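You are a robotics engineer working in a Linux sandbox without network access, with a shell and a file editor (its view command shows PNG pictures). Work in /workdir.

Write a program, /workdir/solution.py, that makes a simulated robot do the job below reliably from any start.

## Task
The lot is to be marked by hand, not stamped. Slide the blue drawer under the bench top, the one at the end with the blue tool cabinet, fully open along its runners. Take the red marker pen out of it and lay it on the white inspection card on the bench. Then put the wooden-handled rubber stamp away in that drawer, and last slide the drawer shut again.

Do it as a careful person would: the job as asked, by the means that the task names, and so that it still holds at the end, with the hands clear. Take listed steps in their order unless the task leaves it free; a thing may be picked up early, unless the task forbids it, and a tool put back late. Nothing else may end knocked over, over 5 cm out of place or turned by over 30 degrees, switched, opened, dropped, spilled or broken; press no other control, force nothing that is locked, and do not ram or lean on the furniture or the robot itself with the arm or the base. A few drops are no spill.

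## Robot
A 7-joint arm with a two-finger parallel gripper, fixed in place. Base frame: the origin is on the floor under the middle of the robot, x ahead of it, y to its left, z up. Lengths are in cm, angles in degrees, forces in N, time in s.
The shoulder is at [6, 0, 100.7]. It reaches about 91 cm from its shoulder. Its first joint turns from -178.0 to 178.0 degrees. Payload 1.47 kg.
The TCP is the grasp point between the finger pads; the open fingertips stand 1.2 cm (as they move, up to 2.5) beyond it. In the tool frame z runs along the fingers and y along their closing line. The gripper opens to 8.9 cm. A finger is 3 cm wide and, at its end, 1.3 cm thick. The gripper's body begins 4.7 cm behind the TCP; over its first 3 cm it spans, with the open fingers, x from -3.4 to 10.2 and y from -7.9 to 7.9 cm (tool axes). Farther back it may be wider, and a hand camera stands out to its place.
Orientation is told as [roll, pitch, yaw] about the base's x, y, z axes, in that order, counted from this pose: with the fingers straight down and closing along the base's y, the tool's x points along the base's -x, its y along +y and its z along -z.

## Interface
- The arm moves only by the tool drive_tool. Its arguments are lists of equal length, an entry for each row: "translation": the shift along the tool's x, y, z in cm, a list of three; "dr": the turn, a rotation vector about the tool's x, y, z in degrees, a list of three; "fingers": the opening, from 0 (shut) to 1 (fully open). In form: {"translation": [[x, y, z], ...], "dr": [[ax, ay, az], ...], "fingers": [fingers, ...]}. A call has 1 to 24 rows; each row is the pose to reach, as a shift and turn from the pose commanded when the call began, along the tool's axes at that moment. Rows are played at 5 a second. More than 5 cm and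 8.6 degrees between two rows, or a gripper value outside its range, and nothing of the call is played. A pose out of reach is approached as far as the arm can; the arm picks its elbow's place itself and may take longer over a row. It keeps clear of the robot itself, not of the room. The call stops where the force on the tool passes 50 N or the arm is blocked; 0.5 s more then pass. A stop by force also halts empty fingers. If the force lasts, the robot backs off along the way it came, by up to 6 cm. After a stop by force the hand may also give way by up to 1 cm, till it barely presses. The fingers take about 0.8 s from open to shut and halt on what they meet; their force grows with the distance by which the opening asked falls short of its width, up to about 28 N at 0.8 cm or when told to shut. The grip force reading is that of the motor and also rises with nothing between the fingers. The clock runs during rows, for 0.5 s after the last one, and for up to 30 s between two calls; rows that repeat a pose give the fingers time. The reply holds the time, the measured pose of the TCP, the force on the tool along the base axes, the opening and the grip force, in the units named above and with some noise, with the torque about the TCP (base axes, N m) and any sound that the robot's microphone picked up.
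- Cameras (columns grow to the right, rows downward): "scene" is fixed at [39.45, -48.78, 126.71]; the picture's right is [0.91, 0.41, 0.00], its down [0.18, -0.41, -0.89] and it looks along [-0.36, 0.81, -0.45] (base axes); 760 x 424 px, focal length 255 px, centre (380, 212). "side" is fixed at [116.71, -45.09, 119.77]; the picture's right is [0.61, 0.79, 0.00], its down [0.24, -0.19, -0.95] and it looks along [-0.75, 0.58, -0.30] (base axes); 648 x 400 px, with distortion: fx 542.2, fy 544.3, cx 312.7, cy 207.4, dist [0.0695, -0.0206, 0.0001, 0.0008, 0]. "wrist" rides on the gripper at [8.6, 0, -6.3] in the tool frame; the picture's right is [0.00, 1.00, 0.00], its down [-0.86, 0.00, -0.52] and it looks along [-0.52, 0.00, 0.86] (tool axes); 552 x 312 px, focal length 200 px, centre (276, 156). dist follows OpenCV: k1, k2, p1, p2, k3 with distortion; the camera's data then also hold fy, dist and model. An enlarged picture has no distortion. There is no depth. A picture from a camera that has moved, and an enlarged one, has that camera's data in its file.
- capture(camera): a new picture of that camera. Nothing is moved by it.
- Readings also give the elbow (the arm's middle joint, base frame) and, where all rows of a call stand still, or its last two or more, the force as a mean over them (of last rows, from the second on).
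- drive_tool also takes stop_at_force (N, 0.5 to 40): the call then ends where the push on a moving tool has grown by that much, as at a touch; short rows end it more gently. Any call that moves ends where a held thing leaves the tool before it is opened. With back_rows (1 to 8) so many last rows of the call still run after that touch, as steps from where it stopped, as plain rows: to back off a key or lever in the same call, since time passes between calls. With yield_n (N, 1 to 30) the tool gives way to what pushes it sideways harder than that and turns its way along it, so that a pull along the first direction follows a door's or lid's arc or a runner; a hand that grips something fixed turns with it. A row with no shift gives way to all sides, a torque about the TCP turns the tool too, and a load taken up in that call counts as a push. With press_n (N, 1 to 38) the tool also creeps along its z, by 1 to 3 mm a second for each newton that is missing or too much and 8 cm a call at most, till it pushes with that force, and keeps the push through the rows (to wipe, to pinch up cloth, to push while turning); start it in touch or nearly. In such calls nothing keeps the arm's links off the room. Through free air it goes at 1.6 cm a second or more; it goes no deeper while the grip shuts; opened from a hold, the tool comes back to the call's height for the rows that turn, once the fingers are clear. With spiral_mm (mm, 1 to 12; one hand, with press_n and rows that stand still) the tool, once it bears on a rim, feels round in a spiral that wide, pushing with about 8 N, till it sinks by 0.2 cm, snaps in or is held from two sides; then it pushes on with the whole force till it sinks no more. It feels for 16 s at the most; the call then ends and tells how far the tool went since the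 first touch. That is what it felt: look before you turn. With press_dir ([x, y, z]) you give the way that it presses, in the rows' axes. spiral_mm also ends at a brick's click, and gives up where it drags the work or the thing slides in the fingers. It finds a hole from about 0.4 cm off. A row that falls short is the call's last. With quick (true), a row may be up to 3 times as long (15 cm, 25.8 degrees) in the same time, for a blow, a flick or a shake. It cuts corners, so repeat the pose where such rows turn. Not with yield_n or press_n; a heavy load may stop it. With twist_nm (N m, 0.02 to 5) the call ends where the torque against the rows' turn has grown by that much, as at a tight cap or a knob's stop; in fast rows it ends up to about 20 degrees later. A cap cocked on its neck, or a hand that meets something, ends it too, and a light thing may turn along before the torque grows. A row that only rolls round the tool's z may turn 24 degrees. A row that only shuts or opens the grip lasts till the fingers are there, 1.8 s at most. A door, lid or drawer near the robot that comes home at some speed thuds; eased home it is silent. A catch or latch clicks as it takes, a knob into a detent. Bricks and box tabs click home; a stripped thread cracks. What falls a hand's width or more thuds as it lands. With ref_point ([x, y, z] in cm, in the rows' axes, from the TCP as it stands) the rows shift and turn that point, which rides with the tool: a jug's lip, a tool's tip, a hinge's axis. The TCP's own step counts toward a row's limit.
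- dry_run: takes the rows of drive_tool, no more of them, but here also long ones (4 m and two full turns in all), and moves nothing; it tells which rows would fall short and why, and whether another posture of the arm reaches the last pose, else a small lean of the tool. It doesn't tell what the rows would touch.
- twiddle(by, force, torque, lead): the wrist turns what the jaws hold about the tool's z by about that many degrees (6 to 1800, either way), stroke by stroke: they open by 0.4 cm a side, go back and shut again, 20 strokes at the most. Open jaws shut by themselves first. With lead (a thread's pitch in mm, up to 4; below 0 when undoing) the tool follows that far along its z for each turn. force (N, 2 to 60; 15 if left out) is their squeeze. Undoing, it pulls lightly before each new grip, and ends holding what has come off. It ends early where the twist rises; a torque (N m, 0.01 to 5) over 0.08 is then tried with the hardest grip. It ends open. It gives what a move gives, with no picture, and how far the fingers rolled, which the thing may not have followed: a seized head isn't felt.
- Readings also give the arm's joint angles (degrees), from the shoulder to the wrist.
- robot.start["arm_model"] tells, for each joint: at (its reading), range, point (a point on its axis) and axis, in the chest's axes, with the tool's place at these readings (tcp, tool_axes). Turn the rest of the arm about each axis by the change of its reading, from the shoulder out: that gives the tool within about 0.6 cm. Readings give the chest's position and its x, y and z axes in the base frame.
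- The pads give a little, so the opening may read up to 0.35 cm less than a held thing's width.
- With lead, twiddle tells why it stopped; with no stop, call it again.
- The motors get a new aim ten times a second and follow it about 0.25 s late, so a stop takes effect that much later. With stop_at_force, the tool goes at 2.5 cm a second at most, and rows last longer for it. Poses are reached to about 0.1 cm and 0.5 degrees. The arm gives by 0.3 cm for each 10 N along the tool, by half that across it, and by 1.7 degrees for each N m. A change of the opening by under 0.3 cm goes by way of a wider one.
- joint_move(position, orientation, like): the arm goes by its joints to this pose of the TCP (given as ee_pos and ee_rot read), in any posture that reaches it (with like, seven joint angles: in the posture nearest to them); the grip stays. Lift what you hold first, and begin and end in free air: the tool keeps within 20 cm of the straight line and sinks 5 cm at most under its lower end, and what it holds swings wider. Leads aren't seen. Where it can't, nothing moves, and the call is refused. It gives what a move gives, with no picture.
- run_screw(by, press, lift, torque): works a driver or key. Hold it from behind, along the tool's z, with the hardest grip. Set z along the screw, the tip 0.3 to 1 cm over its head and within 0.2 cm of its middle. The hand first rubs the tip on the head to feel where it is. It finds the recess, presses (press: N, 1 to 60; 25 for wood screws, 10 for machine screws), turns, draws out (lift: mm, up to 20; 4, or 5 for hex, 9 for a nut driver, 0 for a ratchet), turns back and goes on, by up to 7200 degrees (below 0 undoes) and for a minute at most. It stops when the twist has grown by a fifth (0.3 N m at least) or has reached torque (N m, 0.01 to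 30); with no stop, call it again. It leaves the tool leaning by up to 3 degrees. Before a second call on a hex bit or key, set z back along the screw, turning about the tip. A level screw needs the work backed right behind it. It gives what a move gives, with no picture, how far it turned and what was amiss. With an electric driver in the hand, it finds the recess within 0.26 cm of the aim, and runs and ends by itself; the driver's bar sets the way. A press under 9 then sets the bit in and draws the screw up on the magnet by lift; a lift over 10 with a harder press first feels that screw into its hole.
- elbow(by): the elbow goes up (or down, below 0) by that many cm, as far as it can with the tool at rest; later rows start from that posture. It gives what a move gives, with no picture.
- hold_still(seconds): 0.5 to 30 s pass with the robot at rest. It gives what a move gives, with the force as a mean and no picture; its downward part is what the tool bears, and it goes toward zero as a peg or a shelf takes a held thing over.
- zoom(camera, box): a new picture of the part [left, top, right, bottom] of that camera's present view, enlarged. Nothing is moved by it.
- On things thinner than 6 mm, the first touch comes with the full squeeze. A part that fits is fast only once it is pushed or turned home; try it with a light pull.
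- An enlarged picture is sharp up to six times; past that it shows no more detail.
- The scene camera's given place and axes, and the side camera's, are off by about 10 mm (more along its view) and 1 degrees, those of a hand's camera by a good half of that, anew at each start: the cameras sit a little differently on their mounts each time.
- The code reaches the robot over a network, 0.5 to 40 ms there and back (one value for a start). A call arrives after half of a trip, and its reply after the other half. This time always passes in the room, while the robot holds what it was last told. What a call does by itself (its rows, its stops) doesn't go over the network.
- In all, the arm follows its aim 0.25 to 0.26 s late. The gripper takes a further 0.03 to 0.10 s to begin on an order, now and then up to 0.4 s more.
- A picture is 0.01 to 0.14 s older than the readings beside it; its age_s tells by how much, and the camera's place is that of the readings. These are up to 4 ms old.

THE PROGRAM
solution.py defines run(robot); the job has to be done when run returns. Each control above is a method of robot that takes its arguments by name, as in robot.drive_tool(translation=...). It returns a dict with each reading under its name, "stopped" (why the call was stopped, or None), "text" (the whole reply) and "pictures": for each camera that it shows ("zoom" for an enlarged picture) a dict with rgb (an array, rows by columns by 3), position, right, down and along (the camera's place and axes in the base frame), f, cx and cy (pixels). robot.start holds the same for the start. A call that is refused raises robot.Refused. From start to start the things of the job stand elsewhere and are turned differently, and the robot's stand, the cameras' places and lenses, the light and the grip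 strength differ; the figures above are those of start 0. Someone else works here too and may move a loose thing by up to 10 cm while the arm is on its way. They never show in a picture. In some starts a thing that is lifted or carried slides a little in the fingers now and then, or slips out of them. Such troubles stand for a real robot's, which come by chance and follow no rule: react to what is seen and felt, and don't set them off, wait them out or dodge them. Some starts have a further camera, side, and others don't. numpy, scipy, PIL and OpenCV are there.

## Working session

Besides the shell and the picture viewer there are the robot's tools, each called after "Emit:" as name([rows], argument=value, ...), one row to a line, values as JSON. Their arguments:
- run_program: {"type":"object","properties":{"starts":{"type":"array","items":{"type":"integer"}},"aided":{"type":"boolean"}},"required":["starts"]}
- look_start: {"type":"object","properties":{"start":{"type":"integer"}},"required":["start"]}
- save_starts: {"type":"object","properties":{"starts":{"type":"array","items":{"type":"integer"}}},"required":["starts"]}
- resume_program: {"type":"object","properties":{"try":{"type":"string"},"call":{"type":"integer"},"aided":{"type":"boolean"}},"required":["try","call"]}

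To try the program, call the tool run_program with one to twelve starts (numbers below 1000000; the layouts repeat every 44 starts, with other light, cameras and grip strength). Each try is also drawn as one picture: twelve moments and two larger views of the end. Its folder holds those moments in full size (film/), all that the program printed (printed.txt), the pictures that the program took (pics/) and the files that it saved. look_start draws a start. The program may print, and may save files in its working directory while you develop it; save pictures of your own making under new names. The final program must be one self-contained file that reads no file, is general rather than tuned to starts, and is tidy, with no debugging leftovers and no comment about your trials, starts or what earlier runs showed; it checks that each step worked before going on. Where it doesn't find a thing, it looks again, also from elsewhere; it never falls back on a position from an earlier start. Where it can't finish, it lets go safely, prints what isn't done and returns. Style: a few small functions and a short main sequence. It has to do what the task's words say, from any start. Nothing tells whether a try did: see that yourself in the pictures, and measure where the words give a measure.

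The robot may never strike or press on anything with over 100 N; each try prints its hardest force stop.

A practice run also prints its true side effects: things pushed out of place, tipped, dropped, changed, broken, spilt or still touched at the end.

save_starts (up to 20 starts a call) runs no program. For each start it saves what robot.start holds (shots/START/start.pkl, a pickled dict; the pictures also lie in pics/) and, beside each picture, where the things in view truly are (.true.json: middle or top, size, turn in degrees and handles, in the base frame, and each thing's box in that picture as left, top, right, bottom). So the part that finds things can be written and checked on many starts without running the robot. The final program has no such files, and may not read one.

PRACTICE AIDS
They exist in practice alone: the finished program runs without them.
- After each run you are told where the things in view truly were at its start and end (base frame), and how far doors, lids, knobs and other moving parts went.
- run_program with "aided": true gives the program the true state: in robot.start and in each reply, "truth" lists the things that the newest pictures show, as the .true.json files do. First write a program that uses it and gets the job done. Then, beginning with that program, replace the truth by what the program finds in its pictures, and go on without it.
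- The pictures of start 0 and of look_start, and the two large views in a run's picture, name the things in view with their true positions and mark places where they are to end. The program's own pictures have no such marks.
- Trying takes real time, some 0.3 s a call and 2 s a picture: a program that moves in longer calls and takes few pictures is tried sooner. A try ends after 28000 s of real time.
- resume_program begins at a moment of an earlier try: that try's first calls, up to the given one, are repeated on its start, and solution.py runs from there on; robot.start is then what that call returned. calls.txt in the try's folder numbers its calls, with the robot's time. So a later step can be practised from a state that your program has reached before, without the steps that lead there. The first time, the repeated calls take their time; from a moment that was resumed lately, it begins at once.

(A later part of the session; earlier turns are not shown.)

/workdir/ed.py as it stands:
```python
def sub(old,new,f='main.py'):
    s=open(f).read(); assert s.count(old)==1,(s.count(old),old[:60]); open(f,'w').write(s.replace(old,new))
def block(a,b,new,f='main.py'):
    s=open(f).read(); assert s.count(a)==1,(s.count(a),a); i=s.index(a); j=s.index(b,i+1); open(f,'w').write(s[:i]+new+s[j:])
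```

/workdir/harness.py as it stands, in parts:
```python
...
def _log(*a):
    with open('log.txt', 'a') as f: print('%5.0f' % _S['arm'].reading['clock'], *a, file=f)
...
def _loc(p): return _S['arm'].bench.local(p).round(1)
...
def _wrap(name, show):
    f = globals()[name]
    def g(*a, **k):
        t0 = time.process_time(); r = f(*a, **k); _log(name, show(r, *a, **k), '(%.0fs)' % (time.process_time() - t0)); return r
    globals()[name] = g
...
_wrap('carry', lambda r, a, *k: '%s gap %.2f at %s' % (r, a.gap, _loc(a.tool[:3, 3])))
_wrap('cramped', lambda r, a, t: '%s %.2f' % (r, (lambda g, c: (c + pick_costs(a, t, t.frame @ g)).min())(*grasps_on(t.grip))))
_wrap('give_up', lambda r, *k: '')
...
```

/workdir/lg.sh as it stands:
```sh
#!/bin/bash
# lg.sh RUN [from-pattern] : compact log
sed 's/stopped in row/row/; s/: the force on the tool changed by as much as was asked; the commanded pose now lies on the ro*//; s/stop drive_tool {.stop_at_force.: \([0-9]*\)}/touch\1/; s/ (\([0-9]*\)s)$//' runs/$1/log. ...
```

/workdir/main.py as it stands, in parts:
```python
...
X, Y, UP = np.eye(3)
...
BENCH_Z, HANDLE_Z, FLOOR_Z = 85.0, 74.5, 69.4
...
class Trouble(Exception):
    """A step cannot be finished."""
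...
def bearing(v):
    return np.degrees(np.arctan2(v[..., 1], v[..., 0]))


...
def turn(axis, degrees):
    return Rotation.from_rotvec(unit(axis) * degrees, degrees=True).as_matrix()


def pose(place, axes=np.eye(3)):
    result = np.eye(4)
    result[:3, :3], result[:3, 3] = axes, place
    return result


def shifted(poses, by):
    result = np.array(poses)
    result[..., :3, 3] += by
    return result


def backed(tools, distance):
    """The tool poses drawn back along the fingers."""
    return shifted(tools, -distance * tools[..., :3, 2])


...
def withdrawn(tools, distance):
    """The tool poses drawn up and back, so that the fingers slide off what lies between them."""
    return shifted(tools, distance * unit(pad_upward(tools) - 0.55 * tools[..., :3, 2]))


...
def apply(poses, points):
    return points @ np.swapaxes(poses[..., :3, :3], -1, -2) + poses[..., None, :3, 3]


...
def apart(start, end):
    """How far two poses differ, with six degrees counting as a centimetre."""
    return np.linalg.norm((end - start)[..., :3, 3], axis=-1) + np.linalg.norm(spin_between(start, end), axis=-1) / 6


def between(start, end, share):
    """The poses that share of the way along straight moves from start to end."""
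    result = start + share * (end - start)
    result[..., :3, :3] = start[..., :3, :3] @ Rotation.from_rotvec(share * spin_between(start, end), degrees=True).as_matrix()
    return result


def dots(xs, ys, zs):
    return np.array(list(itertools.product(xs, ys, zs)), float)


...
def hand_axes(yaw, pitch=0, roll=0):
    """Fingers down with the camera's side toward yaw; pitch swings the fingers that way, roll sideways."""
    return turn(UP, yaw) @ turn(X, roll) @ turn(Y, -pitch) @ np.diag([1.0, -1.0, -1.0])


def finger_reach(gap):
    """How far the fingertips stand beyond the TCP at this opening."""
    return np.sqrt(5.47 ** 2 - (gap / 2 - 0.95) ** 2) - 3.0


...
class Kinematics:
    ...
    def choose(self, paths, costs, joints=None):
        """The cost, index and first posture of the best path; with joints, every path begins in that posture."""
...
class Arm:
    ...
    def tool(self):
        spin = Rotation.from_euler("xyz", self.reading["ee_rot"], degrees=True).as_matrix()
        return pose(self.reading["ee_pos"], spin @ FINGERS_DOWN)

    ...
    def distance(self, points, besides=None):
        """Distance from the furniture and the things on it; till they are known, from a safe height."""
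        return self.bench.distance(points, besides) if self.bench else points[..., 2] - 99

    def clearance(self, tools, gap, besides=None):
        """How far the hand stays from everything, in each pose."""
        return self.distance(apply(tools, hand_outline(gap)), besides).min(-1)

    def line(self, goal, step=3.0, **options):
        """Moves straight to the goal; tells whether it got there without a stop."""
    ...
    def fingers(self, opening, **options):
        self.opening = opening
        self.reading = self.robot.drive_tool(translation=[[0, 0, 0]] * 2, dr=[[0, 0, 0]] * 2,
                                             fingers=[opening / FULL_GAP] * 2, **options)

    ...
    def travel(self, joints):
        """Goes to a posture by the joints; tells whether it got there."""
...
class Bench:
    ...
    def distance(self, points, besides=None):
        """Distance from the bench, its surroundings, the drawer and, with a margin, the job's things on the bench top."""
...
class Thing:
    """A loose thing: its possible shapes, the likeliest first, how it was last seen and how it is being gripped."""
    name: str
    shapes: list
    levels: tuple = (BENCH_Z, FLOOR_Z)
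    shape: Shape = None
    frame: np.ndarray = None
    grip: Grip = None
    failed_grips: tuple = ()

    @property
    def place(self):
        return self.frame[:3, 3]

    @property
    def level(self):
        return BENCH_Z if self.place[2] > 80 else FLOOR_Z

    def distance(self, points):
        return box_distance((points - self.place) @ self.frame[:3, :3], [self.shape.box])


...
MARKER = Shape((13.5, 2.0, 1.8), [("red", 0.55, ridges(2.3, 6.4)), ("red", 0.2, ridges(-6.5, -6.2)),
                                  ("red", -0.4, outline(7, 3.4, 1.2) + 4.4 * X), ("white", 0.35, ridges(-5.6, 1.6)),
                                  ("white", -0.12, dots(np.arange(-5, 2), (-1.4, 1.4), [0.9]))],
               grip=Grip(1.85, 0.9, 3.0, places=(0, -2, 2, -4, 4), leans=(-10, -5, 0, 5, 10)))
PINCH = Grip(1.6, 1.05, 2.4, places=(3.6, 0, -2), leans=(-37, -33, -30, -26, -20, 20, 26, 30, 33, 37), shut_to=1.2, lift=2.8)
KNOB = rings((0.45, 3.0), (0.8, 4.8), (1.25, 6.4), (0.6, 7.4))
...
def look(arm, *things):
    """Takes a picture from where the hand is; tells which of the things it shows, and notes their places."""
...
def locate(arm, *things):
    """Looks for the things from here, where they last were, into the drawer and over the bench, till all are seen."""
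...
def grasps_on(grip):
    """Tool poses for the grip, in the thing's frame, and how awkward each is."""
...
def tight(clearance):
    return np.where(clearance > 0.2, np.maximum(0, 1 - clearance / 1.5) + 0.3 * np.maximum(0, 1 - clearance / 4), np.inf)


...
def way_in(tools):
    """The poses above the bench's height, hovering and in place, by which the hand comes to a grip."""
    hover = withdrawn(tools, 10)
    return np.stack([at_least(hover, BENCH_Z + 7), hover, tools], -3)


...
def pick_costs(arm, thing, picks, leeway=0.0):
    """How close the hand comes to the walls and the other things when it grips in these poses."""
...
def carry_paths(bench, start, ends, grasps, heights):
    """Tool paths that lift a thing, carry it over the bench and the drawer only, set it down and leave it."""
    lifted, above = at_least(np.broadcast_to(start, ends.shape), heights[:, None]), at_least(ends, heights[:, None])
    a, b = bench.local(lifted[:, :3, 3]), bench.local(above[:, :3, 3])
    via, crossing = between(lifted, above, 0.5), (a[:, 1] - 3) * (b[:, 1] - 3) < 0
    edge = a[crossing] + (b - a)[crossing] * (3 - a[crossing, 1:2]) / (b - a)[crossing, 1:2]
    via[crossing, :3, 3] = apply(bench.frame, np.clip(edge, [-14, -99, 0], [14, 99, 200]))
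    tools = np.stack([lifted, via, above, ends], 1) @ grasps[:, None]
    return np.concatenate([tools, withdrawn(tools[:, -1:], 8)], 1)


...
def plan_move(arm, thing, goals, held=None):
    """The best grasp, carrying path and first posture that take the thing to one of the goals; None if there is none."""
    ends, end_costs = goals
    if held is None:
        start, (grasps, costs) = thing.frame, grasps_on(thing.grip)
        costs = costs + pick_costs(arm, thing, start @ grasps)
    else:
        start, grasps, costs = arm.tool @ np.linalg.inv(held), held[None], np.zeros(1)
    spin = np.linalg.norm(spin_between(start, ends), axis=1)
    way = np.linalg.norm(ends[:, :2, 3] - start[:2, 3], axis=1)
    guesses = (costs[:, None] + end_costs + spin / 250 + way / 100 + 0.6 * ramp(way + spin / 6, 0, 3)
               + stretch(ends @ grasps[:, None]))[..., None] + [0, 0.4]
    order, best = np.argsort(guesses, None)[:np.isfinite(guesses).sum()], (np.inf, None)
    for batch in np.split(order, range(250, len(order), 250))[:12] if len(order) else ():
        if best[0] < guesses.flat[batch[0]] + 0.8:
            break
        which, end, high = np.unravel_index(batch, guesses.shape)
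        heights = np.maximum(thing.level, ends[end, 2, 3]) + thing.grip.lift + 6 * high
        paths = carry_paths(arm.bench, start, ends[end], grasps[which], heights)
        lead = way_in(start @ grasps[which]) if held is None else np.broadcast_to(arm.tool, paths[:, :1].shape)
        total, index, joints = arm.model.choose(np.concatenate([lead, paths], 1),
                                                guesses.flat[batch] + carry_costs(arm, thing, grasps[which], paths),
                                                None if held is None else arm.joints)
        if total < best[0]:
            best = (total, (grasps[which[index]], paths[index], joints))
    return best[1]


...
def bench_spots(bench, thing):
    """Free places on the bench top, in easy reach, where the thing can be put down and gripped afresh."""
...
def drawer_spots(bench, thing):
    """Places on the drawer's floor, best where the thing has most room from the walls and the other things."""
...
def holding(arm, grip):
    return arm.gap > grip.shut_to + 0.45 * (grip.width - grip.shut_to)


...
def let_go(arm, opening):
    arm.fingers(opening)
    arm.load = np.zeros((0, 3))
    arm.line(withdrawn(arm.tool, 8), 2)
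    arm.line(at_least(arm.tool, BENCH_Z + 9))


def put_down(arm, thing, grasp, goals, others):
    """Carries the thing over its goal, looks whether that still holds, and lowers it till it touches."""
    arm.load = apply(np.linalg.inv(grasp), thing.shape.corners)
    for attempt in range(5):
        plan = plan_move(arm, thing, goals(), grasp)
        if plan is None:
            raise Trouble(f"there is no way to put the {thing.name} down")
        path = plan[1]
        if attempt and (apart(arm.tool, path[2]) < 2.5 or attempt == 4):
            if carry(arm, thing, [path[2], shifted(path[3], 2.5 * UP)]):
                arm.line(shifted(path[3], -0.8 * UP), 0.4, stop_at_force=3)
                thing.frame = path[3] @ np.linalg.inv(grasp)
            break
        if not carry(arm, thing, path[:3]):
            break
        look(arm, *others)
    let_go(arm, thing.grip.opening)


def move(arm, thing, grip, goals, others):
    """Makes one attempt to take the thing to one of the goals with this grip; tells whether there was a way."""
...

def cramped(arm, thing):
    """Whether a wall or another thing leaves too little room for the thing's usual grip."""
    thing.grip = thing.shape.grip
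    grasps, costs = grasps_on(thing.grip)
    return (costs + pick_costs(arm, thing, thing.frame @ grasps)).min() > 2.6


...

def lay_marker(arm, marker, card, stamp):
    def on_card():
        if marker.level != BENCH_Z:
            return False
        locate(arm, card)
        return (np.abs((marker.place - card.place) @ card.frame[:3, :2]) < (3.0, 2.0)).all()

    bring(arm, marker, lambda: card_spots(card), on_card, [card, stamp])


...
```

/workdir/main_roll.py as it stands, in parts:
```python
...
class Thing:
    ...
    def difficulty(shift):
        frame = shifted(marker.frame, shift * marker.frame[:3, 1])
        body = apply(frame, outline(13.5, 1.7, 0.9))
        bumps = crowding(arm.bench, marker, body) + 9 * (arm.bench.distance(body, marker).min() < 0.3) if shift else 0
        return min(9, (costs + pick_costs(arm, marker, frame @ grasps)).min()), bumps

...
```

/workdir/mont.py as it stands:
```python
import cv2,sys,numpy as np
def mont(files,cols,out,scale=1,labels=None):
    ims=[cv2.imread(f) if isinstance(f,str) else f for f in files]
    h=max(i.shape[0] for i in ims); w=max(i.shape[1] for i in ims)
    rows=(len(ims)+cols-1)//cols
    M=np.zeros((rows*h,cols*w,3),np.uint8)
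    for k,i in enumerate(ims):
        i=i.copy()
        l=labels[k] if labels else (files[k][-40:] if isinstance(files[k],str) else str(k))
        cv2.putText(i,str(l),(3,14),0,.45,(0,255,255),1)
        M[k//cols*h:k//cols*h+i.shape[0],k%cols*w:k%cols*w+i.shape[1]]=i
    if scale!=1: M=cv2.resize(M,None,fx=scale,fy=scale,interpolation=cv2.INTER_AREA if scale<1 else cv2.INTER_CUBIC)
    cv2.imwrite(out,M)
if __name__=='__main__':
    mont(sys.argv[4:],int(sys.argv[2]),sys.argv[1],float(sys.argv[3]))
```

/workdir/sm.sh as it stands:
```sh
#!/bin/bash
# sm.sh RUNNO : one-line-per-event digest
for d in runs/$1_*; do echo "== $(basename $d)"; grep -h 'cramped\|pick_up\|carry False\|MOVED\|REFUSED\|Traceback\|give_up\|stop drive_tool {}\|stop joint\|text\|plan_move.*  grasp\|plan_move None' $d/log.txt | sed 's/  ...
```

Emit:
run_program(starts=[28,30,31,35,36,37,38,40,41,43], aided=true)

```text
start 28: the program ran to its end; ended at 225 s after 126 calls; force stops 0; side effects: none; picture: runs/023_start28/film.png
truly, at the start (base frame, cm): right bench drawer middle [66.5, -57.0, 72.6], slid to 0.0 (shut 0.0, open 38.0); inspection card middle [55.3, -44.2, 85.1], turned 106.0 degrees; rubber stamp middle [71.0, -41.4, 88.9], turned 153.0 degrees
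truly, at the end (base frame, cm): right bench drawer middle [66.5, -57.0, 72.6], slid to 0.0 (shut 0.0, open 38.0); marker pen middle [55.1, -44.5, 86.1], turned -73.0 degrees; inspection card middle [55.3, -44.2, 85.1], turned 106.0 degrees; rubber stamp middle [65.7, -55.5, 73.3], turned 153.0 degrees; pen middle [60.5, -45.0, 69.9], turned -98.0 degrees; masking tape middle [62.0, -69.0, 70.6], turned -90.0 degrees
truly, parts that move: right bench drawer slides from 0 (shut) to 380 (open) mm: 0 at the start, 0 to 380 on the way, 0 at the end; parts scale tare button slides from 0 (shut) to 2 (open) mm: -0 at the start, -0 to -0 on the way, -0 at the end
The job is done.

start 30: the program ran to its end; ended at 171 s after 99 calls; force stops 0; side effects: none; picture: runs/023_start30/film.png
truly, at the start (base frame, cm): right bench drawer middle [52.0, 61.5, 72.6], slid to 0.0 (shut 0.0, open 38.0); inspection card middle [57.8, 59.8, 85.1], turned 126.0 degrees; rubber stamp middle [40.6, 49.0, 88.9], turned 5.0 degrees
truly, at the end (base frame, cm): right bench drawer middle [52.0, 61.5, 72.6], slid to -0.0 (shut 0.0, open 38.0); marker pen middle [58.4, 59.7, 86.1], turned 66.0 degrees; inspection card middle [57.8, 59.8, 85.1], turned 126.0 degrees; rubber stamp middle [50.7, 58.5, 73.3], turned 7.0 degrees; masking tape middle [64.0, 57.0, 70.6], turned 0.0 degrees
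truly, parts that move: right bench drawer slides from 0 (shut) to 380 (open) mm: 0 at the start, 0 to 380 on the way, -0 at the end; parts scale tare button slides from 0 (shut) to 2 (open) mm: -0 at the start, -0 to -0 on the way, -0 at the end
The job is done.

start 31: the program ran to its end; ended at 219 s after 121 calls; force stops 0; side effects: none; picture: runs/023_start31/film.png
truly, at the start (base frame, cm): right bench drawer middle [80.3, -0.3, 72.6], slid to 0.0 (shut 0.0, open 38.0); inspection card middle [76.9, -0.5, 85.1], turned 111.0 degrees; rubber stamp middle [84.6, 24.2, 88.9], turned 6.0 degrees
truly, at the end (base frame, cm): right bench drawer middle [80.3, -0.3, 72.6], slid to 0.0 (shut 0.0, open 38.0); inspection card middle [76.9, -0.5, 85.1], turned 111.0 degrees; rubber stamp middle [78.4, 0.2, 73.3], turned -2.0 degrees; masking tape middle [85.6, -12.0, 70.6], turned -45.0 degrees
truly, parts that move: right bench drawer slides from 0 (shut) to 380 (open) mm: 0 at the start, 0 to 380 on the way, 0 at the end
The job is done.

start 35: the program ran to its end; ended at 162 s after 93 calls; force stops 0; side effects: none; picture: runs/023_start35/film.png
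truly, at the start (base frame, cm): right bench drawer middle [66.5, -57.0, 72.6], slid to 0.0 (shut 0.0, open 38.0); inspection card middle [54.9, -62.6, 85.1], turned -120.0 degrees; rubber stamp middle [72.3, -53.9, 88.9], turned 116.0 degrees
truly, at the end (base frame, cm): right bench drawer middle [66.5, -57.0, 72.6], slid to 0.0 (shut 0.0, open 38.0); marker pen middle [54.9, -62.6, 86.1], turned -76.0 degrees; inspection card middle [54.9, -62.6, 85.1], turned -120.0 degrees; rubber stamp middle [68.2, -57.9, 73.3], turned 66.0 degrees; masking tape middle [62.0, -69.0, 70.6], turned -90.0 degrees; pen middle [64.0, -53.1, 69.9], turned -98.0 degrees
truly, parts that move: right bench drawer slides from 0 (shut) to 380 (open) mm: 0 at the start, 0 to 380 on the way, 0 at the end; parts scale tare button slides from 0 (shut) to 2 (open) mm: -0 at the start, -0 to -0 on the way, -0 at the end
The job is done.

start 36: the program ran to its end; ended at 175 s after 93 calls; force stops 0; side effects: none; picture: runs/023_start36/film.png
truly, at the start (base frame, cm): right bench drawer middle [80.3, 6.7, 72.6], slid to 0.0 (shut 0.0, open 38.0); inspection card middle [84.1, 21.6, 85.1], turned 38.0 degrees; rubber stamp middle [59.7, 38.6, 88.9], turned -74.0 degrees
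truly, at the end (base frame, cm): right bench drawer middle [80.3, 6.7, 72.6], slid to 0.0 (shut 0.0, open 38.0); marker pen middle [83.9, 21.6, 86.1], turned -157.0 degrees; inspection card middle [84.1, 21.6, 85.1], turned 38.0 degrees; rubber stamp middle [69.7, 12.5, 73.3], turned -76.0 degrees
truly, parts that move: right bench drawer slides from 0 (shut) to 380 (open) mm: 0 at the start, 0 to 380 on the way, 0 at the end; parts scale tare button slides from 0 (shut) to 2 (open) mm: -0 at the start, -0 to -0 on the way, -0 at the end
The job is done.

start 37: the program ran to its end; ended at 169 s after 95 calls; force stops 0; side effects: none; picture: runs/023_start37/film.png
truly, at the start (base frame, cm): right bench drawer middle [56.5, -57.0, 72.6], slid to 0.0 (shut 0.0, open 38.0); inspection card middle [51.4, -66.2, 85.1], turned -40.0 degrees; rubber stamp middle [71.4, -39.1, 88.9], turned 167.0 degrees
truly, at the end (base frame, cm): right bench drawer middle [56.5, -57.0, 72.6], slid to 0.0 (shut 0.0, open 38.0); marker pen middle [51.7, -66.5, 86.1], turned -70.0 degrees; inspection card middle [51.4, -66.2, 85.1], turned -40.0 degrees; rubber stamp middle [53.0, -55.8, 73.3], turned 142.0 degrees; masking tape middle [52.0, -69.0, 70.6], turned -90.0 degrees; pen middle [57.2, -45.0, 69.9], turned -98.0 degrees
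truly, parts that move: right bench drawer slides from 0 (shut) to 380 (open) mm: 0 at the start, 0 to 380 on the way, 0 at the end; parts scale tare button slides from 0 (shut) to 2 (open) mm: -0 at the start, -0 to -0 on the way, -0 at the end
The job is done.

start 38: the program ran to its end; ended at 383 s after 212 calls; force stops 0; side effects: d marker was dropped, not set down; picture: runs/023_start38/film.png
truly, at the start (base frame, cm): right bench drawer middle [80.3, -0.4, 72.6], slid to 0.0 (shut 0.0, open 38.0); inspection card middle [83.9, -16.3, 85.1], turned -120.0 degrees; rubber stamp middle [56.6, 18.2, 88.9], turned 126.0 degrees
truly, at the end (base frame, cm): right bench drawer middle [53.4, -27.2, 72.6], slid to 38.0 (shut 0.0, open 38.0); marker pen middle [33.4, -25.5, 70.3], turned 135.0 degrees; inspection card middle [83.9, -16.3, 85.1], turned -120.0 degrees; rubber stamp middle [56.6, 18.2, 88.9], turned 126.0 degrees; bench drawer right top [58.0, -22.6, 69.4], turned -45.0 degrees; pen middle [46.3, -23.7, 69.9], turned -53.0 degrees; ruler middle [60.1, -20.5, 69.5], turned -43.0 degrees; insulating tape middle [57.3, -4.9, 70.3], turned -45.0 degrees; masking tape middle [58.7, -38.9, 70.6], turned -45.0 degrees
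truly, parts that move: right bench drawer slides from 0 (shut) to 380 (open) mm: 0 at the start, 0 to 380 on the way, 380 at the end
Stopped because the marker does not stay in its place. Not done: lay the marker on the card, put the stamp in the drawer, shut the drawer.

start 40: the program ran to its end; ended at 174 s after 89 calls; force stops 0; side effects: none; picture: runs/023_start40/film.png
truly, at the start (base frame, cm): right bench drawer middle [56.5, -57.0, 72.6], slid to 0.0 (shut 0.0, open 38.0); inspection card middle [48.6, -64.9, 85.1], turned -4.0 degrees; rubber stamp middle [63.8, -20.5, 88.9], turned -51.0 degrees; parts scale tare button middle [72.4, 4.5, 86.9], slid to -0.0 (shut 0.0, open 0.2)
truly, at the end (base frame, cm): right bench drawer middle [56.5, -57.0, 72.6], slid to 0.0 (shut 0.0, open 38.0); marker pen middle [48.3, -65.0, 86.1], turned -33.0 degrees; inspection card middle [48.6, -64.9, 85.1], turned -4.0 degrees; rubber stamp middle [55.8, -55.7, 73.3], turned -38.0 degrees; masking tape middle [52.0, -69.0, 70.6], turned -90.0 degrees
truly, parts that move: right bench drawer slides from 0 (shut) to 380 (open) mm: 0 at the start, 0 to 380 on the way, 0 at the end; parts scale tare button slides from 0 (shut) to 2 (open) mm: -0 at the start, -0 to -0 on the way, -0 at the end
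The job is done.

start 41: the program ran to its end; ended at 170 s after 90 calls; force stops 0; side effects: none; picture: runs/023_start41/film.png
truly, at the start (base frame, cm): right bench drawer middle [80.3, 6.7, 72.6], slid to 0.0 (shut 0.0, open 38.0); inspection card middle [85.3, -2.8, 85.1], turned 14.0 degrees; rubber stamp middle [69.4, 26.5, 88.9], turned -172.0 degrees
truly, at the end (base frame, cm): right bench drawer middle [80.3, 6.7, 72.6], slid to 0.0 (shut 0.0, open 38.0); marker pen middle [85.2, -2.9, 86.1], turned 15.0 degrees; inspection card middle [85.2, -2.8, 85.1], turned 14.0 degrees; rubber stamp middle [78.7, 7.3, 73.3], turned -178.0 degrees; masking tape middle [85.6, -4.9, 70.6], turned -45.0 degrees
truly, parts that move: right bench drawer slides from 0 (shut) to 380 (open) mm: 0 at the start, 0 to 380 on the way, 0 at the end; parts scale tare button slides from 0 (shut) to 2 (open) mm: -0 at the start, -0 to -0 on the way, -0 at the end
The job is done.

start 43: the program ran to its end; ended at 168 s after 92 calls; force stops 0; side effects: none; picture: runs/023_start43/film.png
truly, at the start (base frame, cm): right bench drawer middle [62.0, 61.5, 72.6], slid to 0.0 (shut 0.0, open 38.0); inspection card middle [41.2, 64.7, 85.1], turned 1.0 degrees; rubber stamp middle [45.4, 50.0, 88.9], turned 73.0 degrees
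truly, at the end (base frame, cm): right bench drawer middle [62.0, 61.5, 72.6], slid to 0.0 (shut 0.0, open 38.0); marker pen middle [41.6, 64.2, 86.1], turned 12.0 degrees; inspection card middle [41.2, 64.7, 85.1], turned 1.0 degrees; rubber stamp middle [60.5, 58.3, 73.3], turned 65.0 degrees; masking tape middle [74.0, 57.0, 70.6], turned 0.0 degrees; pen middle [50.0, 62.4, 69.9], turned -8.0 degrees
truly, parts that move: right bench drawer slides from 0 (shut) to 380 (open) mm: 0 at the start, 0 to 380 on the way, 0 at the end
The job is done.
```

```bash
cd /workdir && ./sm.sh 023
```

```text
== 023_start28
47 cramped True inf|47 marker @3.6 tilt 33 -> [ -6.4 -18.8 drawer]|69 pick True gap 1.69|69 stop drive_tool {} stopped in row 4: the held thing left the tool; the commanded pose is now the measured o|72 carry False gap 1.12 at [ -9. -28.4 81.9]|76 cramped True inf|76 marker @3.6 tilt 37 -> [ -8.9 -18.8 drawer]|95 pick True gap 1.48|113 cramped False 0.13|113 marker @0. tilt 0 -> [-12.7 8.8 top]|133 pick True gap 1.66|154 stamp @-0.4 tilt 25 -> [ -1.4 -18.8 drawer]|171 pick True gap 3.11
== 023_start30
62 cramped False 1.26|62 marker @-2.4 tilt 25 -> [ 6.1 18.2 top]|81 pick True gap 1.68|104 stamp @0. tilt 0 -> [ -1.4 -21.2 drawer]|120 pick True gap 3.04
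== 023_start31
48 cramped False 0.26|48 marker @0.4 tilt 25 -> [-1.9 17.5 top]|67 pick True gap 1.66|92 stamp @ 0.6 tilt 38 -> [ -1.4 -18.8 drawer]|109 pick True gap 3.10|112 carry False gap 0.00 at [-14.4 39.9 96.7]|116 stamp @ 0.6 tilt 38 -> [ -1.4 -18.8 drawer]|130 pick True gap 3.07|133 stop drive_tool {} stopped in row 10: the held thing left the tool; the commanded pose is now the measured|136 carry False gap 0.00 at [-11. 20.9 96.3]|139 stamp @-0.4 tilt 25 -> [ -1.4 -18.8 drawer]|155 pick True gap 3.11
== 023_start35
47 cramped False 1.11|47 marker @-2.4 tilt 25 -> [ 5.6 8.5 top]|66 pick True gap 1.69|89 stamp @-0.7 tilt 48 -> [ 1.1 -16.2 drawer]|104 pick True gap 3.11|153 text heard: thud
== 023_start36
51 cramped False 0.15|51 marker @ 0.6 tilt 38 -> [-7.7 33.1 top]|73 pick True gap 1.65|96 stamp @ 0.2 tilt 12 -> [-11.4 -21.2 drawer]|113 pick True gap 3.14
== 023_start37
50 cramped False 0.19|50 marker @-2.4 tilt 25 -> [ 9.3 14.8 top]|68 pick True gap 1.67|94 stamp @-0.4 tilt 25 -> [ -1.4 -21.2 drawer]|110 pick True gap 3.09
== 023_start38
48 cramped True inf|48 marker @-2. tilt 33 -> [ -3.9 -16.2 drawer]|70 pick True gap 1.53|73 carry False gap 1.18 at [-13.7 -27.6 81.6]|76 cramped True inf|76 marker @-2. tilt 37 -> [-11.4 -23.8 drawer]|99 pick False gap 2.41|99 cramped True inf|99 marker @-0.2 tilt 39 -> [-11.4 -23.8 drawer]|120 pick False gap 2.36|120 cramped True inf|120 marker @-2. tilt 37 -> [-11.4 -23.8 drawer]|143 pick False gap 2.40|143 cramped True inf|143 marker @-2.4 tilt 44 -> [-11.4 -23.8 drawer]|168 pick False gap 2.35|168 cramped True inf|168 marker @-2.4 tilt 44 -> [-11.4 -23.8 drawer]|189 stop drive_tool {} stopped in row 2: the held thing left the tool; the commanded pose is now the measured |195 pick False gap 2.38|195 cramped True inf|195 marker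 @-0. tilt 37 -> [-11.4 -23.8 drawer]|218 pick False gap 2.41|218 cramped True inf|218 marker @-2.4 tilt 44 -> [-11.4 -23.8 drawer]|240 pick True gap 1.40|240 stop drive_tool {} stopped in row 3: the held thing left the tool; the commanded pose is now the measured |242 carry False gap 1.25 at [-12.8 -28.8 74.8]|246 cramped True inf|246 marker @-2.4 tilt 44 -> [-11.4 -23.8 drawer]|269 pick False gap 2.43|269 cramped True inf|269 marker @-0.2 tilt 39 -> [ -3.9 -16.2 drawer]|296 pick False gap 2.36|296 cramped True inf|296 marker @-2.2 tilt 39 -> [ -6.4 -16.2 drawer]|318 pick False gap 2.37|318 cramped True inf|318 marker @-2.2 tilt 39 -> [ -6.4 -16.2 drawer]|339 pick False gap 2.35|339 cramped True inf|339 marker @-2.2 tilt 39 -> [ -6.4 -16.2 drawer]|360 pick False gap 2.43|360 cramped True inf|360 marker @-2.2 tilt 39 -> [ -6.4 -16.2 drawer]|383 pick False gap 2.45|383 give_up 
== 023_start40
50 cramped False 0.18|50 marker @-2.4 tilt 25 -> [ 8. 11.9 top]|71 pick True gap 1.65|96 stamp @0. tilt 0 -> [ -3.9 -21.2 drawer]|114 pick True gap 3.08
== 023_start41
51 cramped False 1.59|51 marker @-4.4 tilt 25 -> [10.4 17. top]|69 pick True gap 1.68|95 stamp @ 0.2 tilt 12 -> [ -1.4 -18.8 drawer]|112 pick True gap 3.07
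== 023_start43
50 cramped False 0.13|50 marker @-0.4 tilt 25 -> [-20.9 23.1 top]|68 pick True gap 1.71|93 stamp @0. tilt 0 -> [ -1.4 -21.2 drawer]|111 pick True gap 3.10
```

```bash
cd /workdir && ./lg.sh 023_start38 slide_drawer | sed -n '3,26p'; ./lg.sh 023_start28 slide_drawer | sed -n '4,22p'; grep 'see#.*marker' runs/023_start38/log.txt | tail -2; python3 lk.py 023_start38:6,7,8,30
```

```text
   48   see#5 marker f200 0.91  [-15.4 -29.1  69.4] yaw -175 err [ 0.1  -0.01] -0 tilt 0
   48   see#6 marker f382 0.99  [-15.4 -29.1  69.4] yaw -175 err [ 0.03 -0.05] -0 tilt 0
   48 cramped True inf
   48 plan_move marker  grasp [-2.  -1.6  3.5] tilt 33 -> [ -3.9 -16.2  69.4] carry z 78
   60   see#7 marker f200 0.98  [-15.4 -29.1  69.4] yaw -174 err [ 0.07 -0.01] 1 tilt 0
   61   touch2 row 21 [0.3, 0.0, 1.1] 2.43
   67   stop drive_tool {'stop_at_force': 1.5} row 6 [0.7, -0.5, 1.3] 1.84
   69   shut gap 1.53 [0.2, 0.5, 0.5] z 72.53
   70 pick_up True gap 1.53
   70 plan_move marker held grasp [-2.  -1.6  3.5] tilt 33 -> [ -3.9 -16.2  69.4] carry z 78
   73 carry False gap 1.18 at [-13.7 -27.6  81.6]
   76   see#8 marker f200 0.98  [-15.4 -30.5  69.4] yaw -177 err [0.2  0.19] 1 tilt 144
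   76   see#9 marker f301 1.00  [-15.5 -30.5  69.4] yaw -177 err [0.15 0.22] 1 tilt 144
   76 cramped True inf
   76 plan_move marker  grasp [-2.  -1.8  3.5] tilt 37 -> [-11.4 -23.8  69.4] carry z 78
   84   see#10 marker f200 1.00  [-15.4 -30.6  69.4] yaw -176 err [0.17 0.19] 2 tilt 144
   86   touch2 row 21 [-0.3, -0.3, 0.4] 2.35
   92   stop drive_tool {'stop_at_force': 1.5} row 7 [-0.8, 0.5, 1.2] 1.75
   94   shut gap 1.35 [-0.5, 0.6, 2.4] z 72.54
   99 pick_up False gap 2.41
   99   see#11 marker f200 0.99  [-15.5 -30.6  69.4] yaw -177 err [0.07 0.22] 1 tilt 144
   99 cramped True inf
   99 plan_move marker  grasp [-0.2 -2.   3.7] tilt 39 -> [-11.4 -23.8  69.4] carry z 78
  106   see#12 marker f200 0.99  [-15.4 -30.5  69.4] yaw -176 err [0.09 0.28] 2 tilt 144
   47   see#6 marker f368 0.95  [-12.1 -29.9  69.4] yaw 5 err [-0.12  0.16] -0 tilt 0
   47 cramped True inf
   47 plan_move marker  grasp [3.6 1.6 3.5] tilt 33 -> [ -6.4 -18.8  69.4] carry z 72
   58   see#7 marker f200 1.00  [-12.1 -29.9  69.4] yaw 4 err [-0.06  0.19] -1 tilt 0
   60   touch2 row 21 [0.5, 0.8, 0.4] 2.41
   66   stop drive_tool {'stop_at_force': 1.5} row 6 [1.5, 0.5, 0.4] 1.83
   68   shut gap 1.69 [0.4, 0.1, 0.2] z 72.50
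   69 pick_up True gap 1.69
   69 plan_move marker held grasp [3.6 1.6 3.5] tilt 33 -> [ -6.4 -18.8  69.4] carry z 78
   69   stop drive_tool {} row 4: the held thing left the tool; the commanded pose is now the measured one [-0.5, -0.3, 0.0] 1.12
   72 carry False gap 1.12 at [ -9.  -28.4  81.9]
   76   see#8 marker f200 1.00  [-12.  -30.7  69.4] yaw -1 err [-0.04  0.18] -0 tilt 0
   76 cramped True inf
   76 plan_move marker  grasp [3.6 1.8 3.5] tilt 37 -> [ -8.9 -18.8  69.4] carry z 78
   84   see#9 marker f200 0.97  [-12.  -30.6  69.4] yaw -2 err [-0.02  0.27] -1 tilt 0
   85   touch2 row 21 [-0.5, -0.5, 0.1] 2.37
   91   stop drive_tool {'stop_at_force': 1.5} row 10 [0.8, 0.8, -0.1] 1.75
   94   shut gap 1.48 [-0.9, -0.4, -0.2] z 72.60
   95 pick_up True gap 1.48
  360   see#34 marker f200 0.94  [-15.3 -30.8  69.4] yaw -179 err [0.07 0.15] 1 tilt 144
  368   see#35 marker f200 0.99  [-15.3 -30.8  69.4] yaw -178 err [0.13 0.2 ] 2 tilt 144
```

View /workdir/v/a.png

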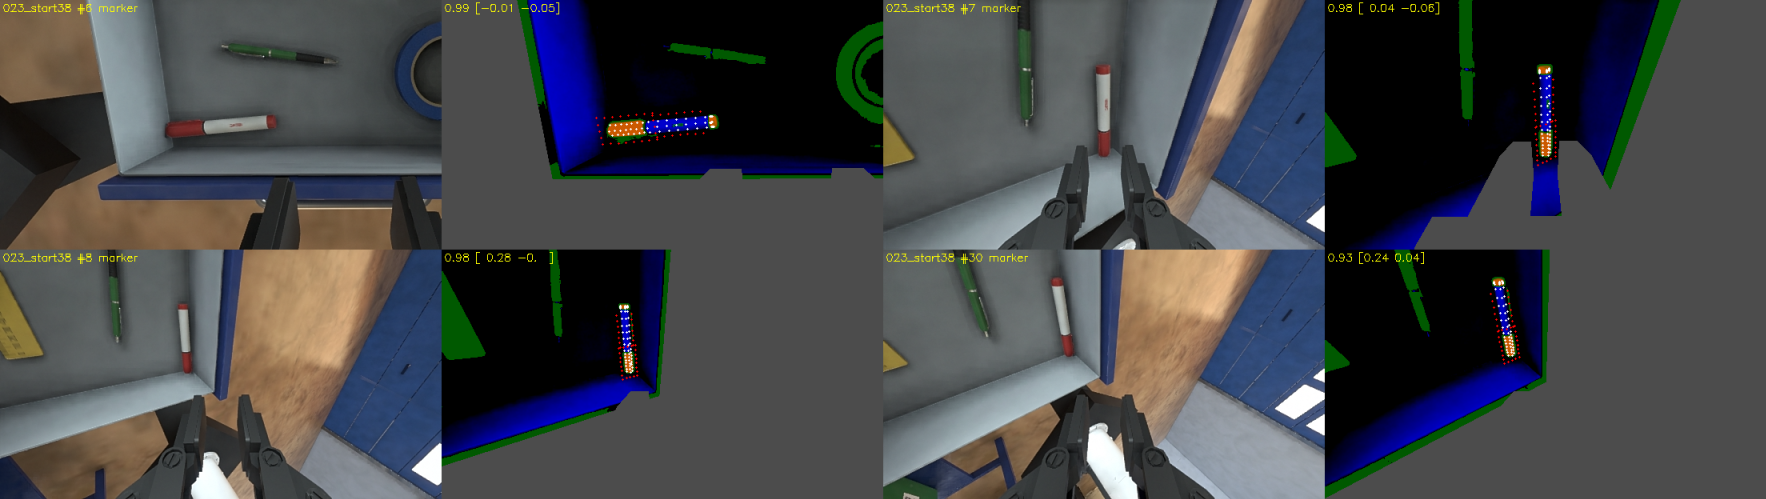

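```bash
cd /workdir
cat > e.py <<'EOF'
from ed import *
sub("leans=(-37, -33, -30, -26, -20, 20, 26, 30, 33, 37)","leans=(-33, -30, -26, -20, 20, 26, 30, 33)")
sub("ends[end, 2, 3]) + thing.grip.lift + 6 * high","ends[end, 2, 3]) + thing.grip.lift * (1 + 1.3 * high)")
sub("    failed_grips: tuple = ()\n","    failed_grips: tuple = ()\n    set_down: bool = True   # false from its being lifted till it is lowered on to something\n")
sub("""    tools = np.stack([lifted, via, above, ends], 1) @ grasps[:, None]
""","""    onward = (via - lifted)[:, :3, 3]
    lifted = shifted(lifted, onward / np.maximum(1, np.linalg.norm(onward, axis=1, keepdims=True)))
    tools = np.stack([lifted, via, above, ends], 1) @ grasps[:, None]
""")
sub("""    arm.load = apply(np.linalg.inv(grasp), thing.shape.corners)
""","""    arm.load, thing.set_down = apply(np.linalg.inv(grasp), thing.shape.corners), False
""")
sub("""                thing.frame = path[3] @ np.linalg.inv(grasp)
""","""                thing.frame, thing.set_down = path[3] @ np.linalg.inv(grasp), holding(arm, thing.grip)
""")
block('def cramped(','def lay_marker(','''def difficulty(arm, thing, grip):
    """How awkward the easiest grasp of that kind is, with the walls and the other things around."""
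    thing.grip = grip
    grasps, costs = grasps_on(grip)
    return (costs + pick_costs(arm, thing, thing.frame @ grasps)).min()


def roll_strokes(arm, marker):
    """Paths of the shut fingertips that come down on the marker and roll it to its freer side, and their costs."""
    along, across = marker.frame[:3, :2].T
    sides = apply(marker.frame, np.array([dots(range(-6, 7), [side], [6]) for side in (2, -2)]))
    room = np.minimum(arm.bench.distance(sides, marker), arm.bench.room(FLOOR_Z, sides, marker) + 1).clip(max=4).mean(1)
    way, paths, costs = across * (1 if room[0] > room[1] else -1), [], []
    for side, lean, place, lead in itertools.product((0, 180), (0, 4, 8, 12, 16), (-5, -3, 0, 3), np.arange(-0.8, 1.1, 0.2)):
        tip = turn(np.cross(UP, way), lean)
        contact = marker.place + 0.87 * UP + place * along + tip @ (0.87 * UP - lead * way)
        touch = backed(pose(contact, tip @ hand_axes(bearing(way) + side)), finger_reach(0))
        paths.append([*way_in(touch), shifted(touch, (lead + 1.25) * (way + tip @ way))])
        costs.append((lean / 12) ** 2 + place / 10 - 2 * lead)
    paths = np.array(paths)
    return paths, costs + tight(arm.clearance(paths, 0, marker).min(1))


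def roll_aside(arm, marker):
    """Rolls the marker a little way out of its corner; tells whether there was a way."""
    paths, costs = roll_strokes(arm, marker)
    _, index, joints = arm.model.choose(paths, costs)
    if joints is None:
        return False
    (touch, end), planned = paths[index, 2:], marker.frame
    arm.fingers(0)
    if arm.travel(joints) and arm.line(withdrawn(touch, 8)) and look(arm, marker) and apart(planned, marker.frame) < 1.2:
        arm.line(withdrawn(touch, -0.4), 0.4, stop_at_force=2)
        if abs(arm.tool[2, 3] - touch[2, 3]) < 0.6:
            arm.fingers(0, press_n=3)
            arm.line(shifted(arm.tool, (end - touch)[:3, 3]), 0.25, stop_at_force=3)
            arm.line(shifted(arm.tool, 0.6 * UP), 0.1)
    let_go(arm, 0)
    return True


def make_room(arm, marker):
    """Gets the marker away from what is beside it in the drawer; tells whether there was a way.

    It is pinched with the hand leaning away and set down where the drawer has most room, or else rolled.
    """
    return (difficulty(arm, marker, PINCH) < 4 and move(arm, marker, PINCH, lambda: drawer_spots(arm.bench, marker), [])
            or roll_aside(arm, marker))


def bring(arm, thing, goals, is_there, others):
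    """Picks and places the thing, if need be by way of the bench top, till it is seen set down where it belongs."""
    def all_goals():
        return tuple(np.concatenate(part) for part in zip(goals(), bench_spots(arm.bench, thing)))

    for attempt in range(16):
        locate(arm, thing)
        if thing.set_down and is_there():
            return
        in_drawer = thing.shape is MARKER and thing.level == FLOOR_Z
        if in_drawer and attempt % 6 < 5 and difficulty(arm, thing, MARKER.grip) > 2.6 and make_room(arm, thing):
            continue
        if not (move(arm, thing, thing.shape.grip, all_goals, others) or in_drawer and make_room(arm, thing)):
            break
    locate(arm, thing)
    if not is_there():
        raise Trouble(f"I cannot get the {thing.name} to its place")


''')
s=open('harness.py').read()
import re
s=re.sub(r"_wrap\('cramped'.*\n","_wrap('difficulty', lambda r, a, t, g: '%s %.2f' % ('pinch' if g is PINCH else 'firm', r))\n_wrap('roll_aside', lambda r, a, m: '%s' % r)\n",s)
open('harness.py','w').write(s)
EOF
python3 e.py; sed -i "s/'cramped/'difficulty\\\\|roll_aside\\\\|INJECT/" sm.sh; sed -i 's/s\/pick_up \/pick \/;/s\/pick_up \/pick \/; s\/difficulty \/\/; s\/stop drive_tool {} stopped in row .*the held thing left.*\/LEFT\/;/' sm.sh; cat main.py harness.py > solution.py
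```

```text
(no output)
```

Emit:
run_program(starts=[38,28,82,72], aided=true)

```text
start 38: the program ran to its end; ended at 190 s after 106 calls; force stops 0; side effects: none; picture: runs/024_start38/film.png
truly, at the start (base frame, cm): right bench drawer middle [80.3, -0.4, 72.6], slid to 0.0 (shut 0.0, open 38.0); inspection card middle [83.9, -16.3, 85.1], turned -120.0 degrees; rubber stamp middle [56.6, 18.2, 88.9], turned 126.0 degrees
truly, at the end (base frame, cm): right bench drawer middle [80.3, -0.4, 72.6], slid to 0.0 (shut 0.0, open 38.0); marker pen middle [84.2, -16.2, 86.2], turned -148.0 degrees; inspection card middle [84.0, -16.4, 85.1], turned -120.0 degrees; rubber stamp middle [82.3, 0.3, 73.3], turned 116.0 degrees; pen middle [73.2, 3.2, 69.9], turned -53.0 degrees
truly, parts that move: right bench drawer slides from 0 (shut) to 380 (open) mm: 0 at the start, 0 to 380 on the way, 0 at the end; parts scale tare button slides from 0 (shut) to 2 (open) mm: -0 at the start, -0 to -0 on the way, -0 at the end
The job is done.

start 28: the program ran to its end; ended at 185 s after 109 calls; force stops 0; side effects: none; picture: runs/024_start28/film.png
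truly, at the start (base frame, cm): right bench drawer middle [66.5, -57.0, 72.6], slid to 0.0 (shut 0.0, open 38.0); inspection card middle [55.3, -44.2, 85.1], turned 106.0 degrees; rubber stamp middle [71.0, -41.4, 88.9], turned 153.0 degrees
truly, at the end (base frame, cm): right bench drawer middle [66.5, -57.0, 72.6], slid to 0.0 (shut 0.0, open 38.0); marker pen middle [55.2, -44.5, 86.1], turned -73.0 degrees; inspection card middle [55.3, -44.2, 85.1], turned 106.0 degrees; rubber stamp middle [65.7, -55.6, 73.3], turned 152.0 degrees; pen middle [60.5, -45.0, 69.9], turned -98.0 degrees; masking tape middle [62.0, -69.0, 70.6], turned -90.0 degrees
truly, parts that move: right bench drawer slides from 0 (shut) to 380 (open) mm: 0 at the start, 0 to 380 on the way, 0 at the end; parts scale tare button slides from 0 (shut) to 2 (open) mm: -0 at the start, -0 to -0 on the way, -0 at the end
The job is done.

start 82: the program ran to its end; ended at 195 s after 112 calls; force stops 0; side effects: none; picture: runs/024_start82/film.png
truly, at the start (base frame, cm): right bench drawer middle [80.3, -0.3, 72.6], slid to 0.0 (shut 0.0, open 38.0); inspection card middle [83.9, -16.3, 85.1], turned -120.0 degrees; rubber stamp middle [56.6, 18.3, 88.9], turned 126.0 degrees
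truly, at the end (base frame, cm): right bench drawer middle [80.3, -0.3, 72.6], slid to 0.0 (shut 0.0, open 38.0); marker pen middle [84.3, -16.0, 86.1], turned -148.0 degrees; inspection card middle [84.0, -16.3, 85.1], turned -120.0 degrees; rubber stamp middle [82.3, 0.2, 73.3], turned 140.0 degrees; masking tape middle [85.6, -12.0, 70.6], turned -45.0 degrees; pen middle [73.2, 3.2, 69.9], turned -53.0 degrees
truly, parts that move: right bench drawer slides from 0 (shut) to 380 (open) mm: 0 at the start, 0 to 380 on the way, 0 at the end; parts scale tare button slides from 0 (shut) to 2 (open) mm: -0 at the start, -0 to -0 on the way, -0 at the end
The job is done.

start 72: the program ran to its end; ended at 200 s after 117 calls; force stops 0; side effects: none; picture: runs/024_start72/film.png
truly, at the start (base frame, cm): right bench drawer middle [66.5, -57.0, 72.6], slid to 0.0 (shut 0.0, open 38.0); inspection card middle [55.3, -44.2, 85.1], turned 106.0 degrees; rubber stamp middle [71.0, -41.4, 88.9], turned 153.0 degrees
truly, at the end (base frame, cm): right bench drawer middle [66.5, -57.0, 72.6], slid to 0.0 (shut 0.0, open 38.0); marker pen middle [55.1, -44.0, 86.1], turned -72.0 degrees; inspection card middle [55.3, -44.2, 85.1], turned 106.0 degrees; rubber stamp middle [65.6, -55.6, 73.3], turned 150.0 degrees; pen middle [60.5, -45.0, 69.9], turned -98.0 degrees; masking tape middle [62.0, -69.0, 70.6], turned -90.0 degrees
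truly, parts that move: right bench drawer slides from 0 (shut) to 380 (open) mm: 0 at the start, 0 to 380 on the way, 0 at the end; parts scale tare button slides from 0 (shut) to 2 (open) mm: -0 at the start, -0 to -0 on the way, -0 at the end
The job is done.
```

```bash
cd /workdir && ./sm.sh 024
```

```text
== 024_start28
48 firm inf|48 pinch 2.21|48 marker @3.6 tilt 30 -> [ -8.9 -16.2 drawer]|68 pick True gap 1.72|82 firm 0.13|82 marker @0. tilt 0 -> [-12.7 8.9 top]|98 pick True gap 1.68|117 stamp @ 0.4 tilt 25 -> [ -1.4 -18.8 drawer]|132 pick True gap 3.11|176 text heard: thud
== 024_start38
46 firm inf|46 pinch 2.38|46 marker @-2. tilt 33 -> [ -3.9 -16.2 drawer]|67 pick True gap 1.49|79 firm 0.24|79 marker @ 2.6 tilt 38 -> [14.1 11.5 top]|95 pick True gap 1.88|115 stamp @0. tilt 0 -> [ 1.1 -16.2 drawer]|133 pick True gap 3.10
== 024_start72
48 firm inf|48 pinch 2.16|48 marker @3.6 tilt 33 -> [ -6.4 -18.8 drawer]|67 pick True gap 1.67|80 firm 0.13|80 marker @0. tilt 0 -> [-12.7 8.8 top]|92 MOVED marker pen [5.7 4.6 0. ] 0|99 pick False gap 3.01|99 firm 0.58|99 marker @-4. tilt 0 -> [-12.7 8.8 top]|114 pick True gap 1.66|133 stamp @ 0.4 tilt 25 -> [ -1.4 -18.8 drawer]|149 pick True gap 3.04
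== 024_start82
46 firm inf|46 pinch 2.29|46 marker @-2. tilt 33 -> [ -3.9 -16.2 drawer]|66 pick True gap 1.58|81 firm 0.24|81 marker @ 2.6 tilt 38 -> [14.1 11.7 top]|96 MOVED marker pen [ 0. -0.3 0. ] 3|97 pick True gap 2.02|118 stamp @0. tilt 0 -> [ 1.1 -16.2 drawer]|136 pick True gap 3.11
```

```bash
cd /workdir && cp main.py main_v3.py && cat > inject.py <<'EOF'

# ---- dev fault injection: drop the thing at a random point of its first firm carry
_carry = carry; _done = set()
def carry(arm, thing, path):
    if thing.name in DROP and thing.name not in _done and thing.grip is not PINCH and len(path) == 3:
        _done.add(thing.name)
        rng = np.random.default_rng(int(abs(arm.tool[0, 3]) * 1000))
        u = rng.uniform(*DROP[thing.name]); chain = [arm.tool, *path]; k = int(u)
        for g in chain[1:k + 1]: arm.line(g, 2.5)
        arm.line(between(chain[k], chain[k + 1], u - k), 2.5)
        _log('INJECT drop', thing.name, 'u %.1f' % u, _loc(arm.tool[:3, 3]))
        g = arm.gap; arm.fingers(g + 0.8); arm.fingers(0)
    return _carry(arm, thing, path)
EOF
(cat main.py harness.py inject.py; echo "DROP={'marker':(0.4,1.8),'stamp':(2.0,2.99)}") > solution.py
```

```text
(no output)
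```

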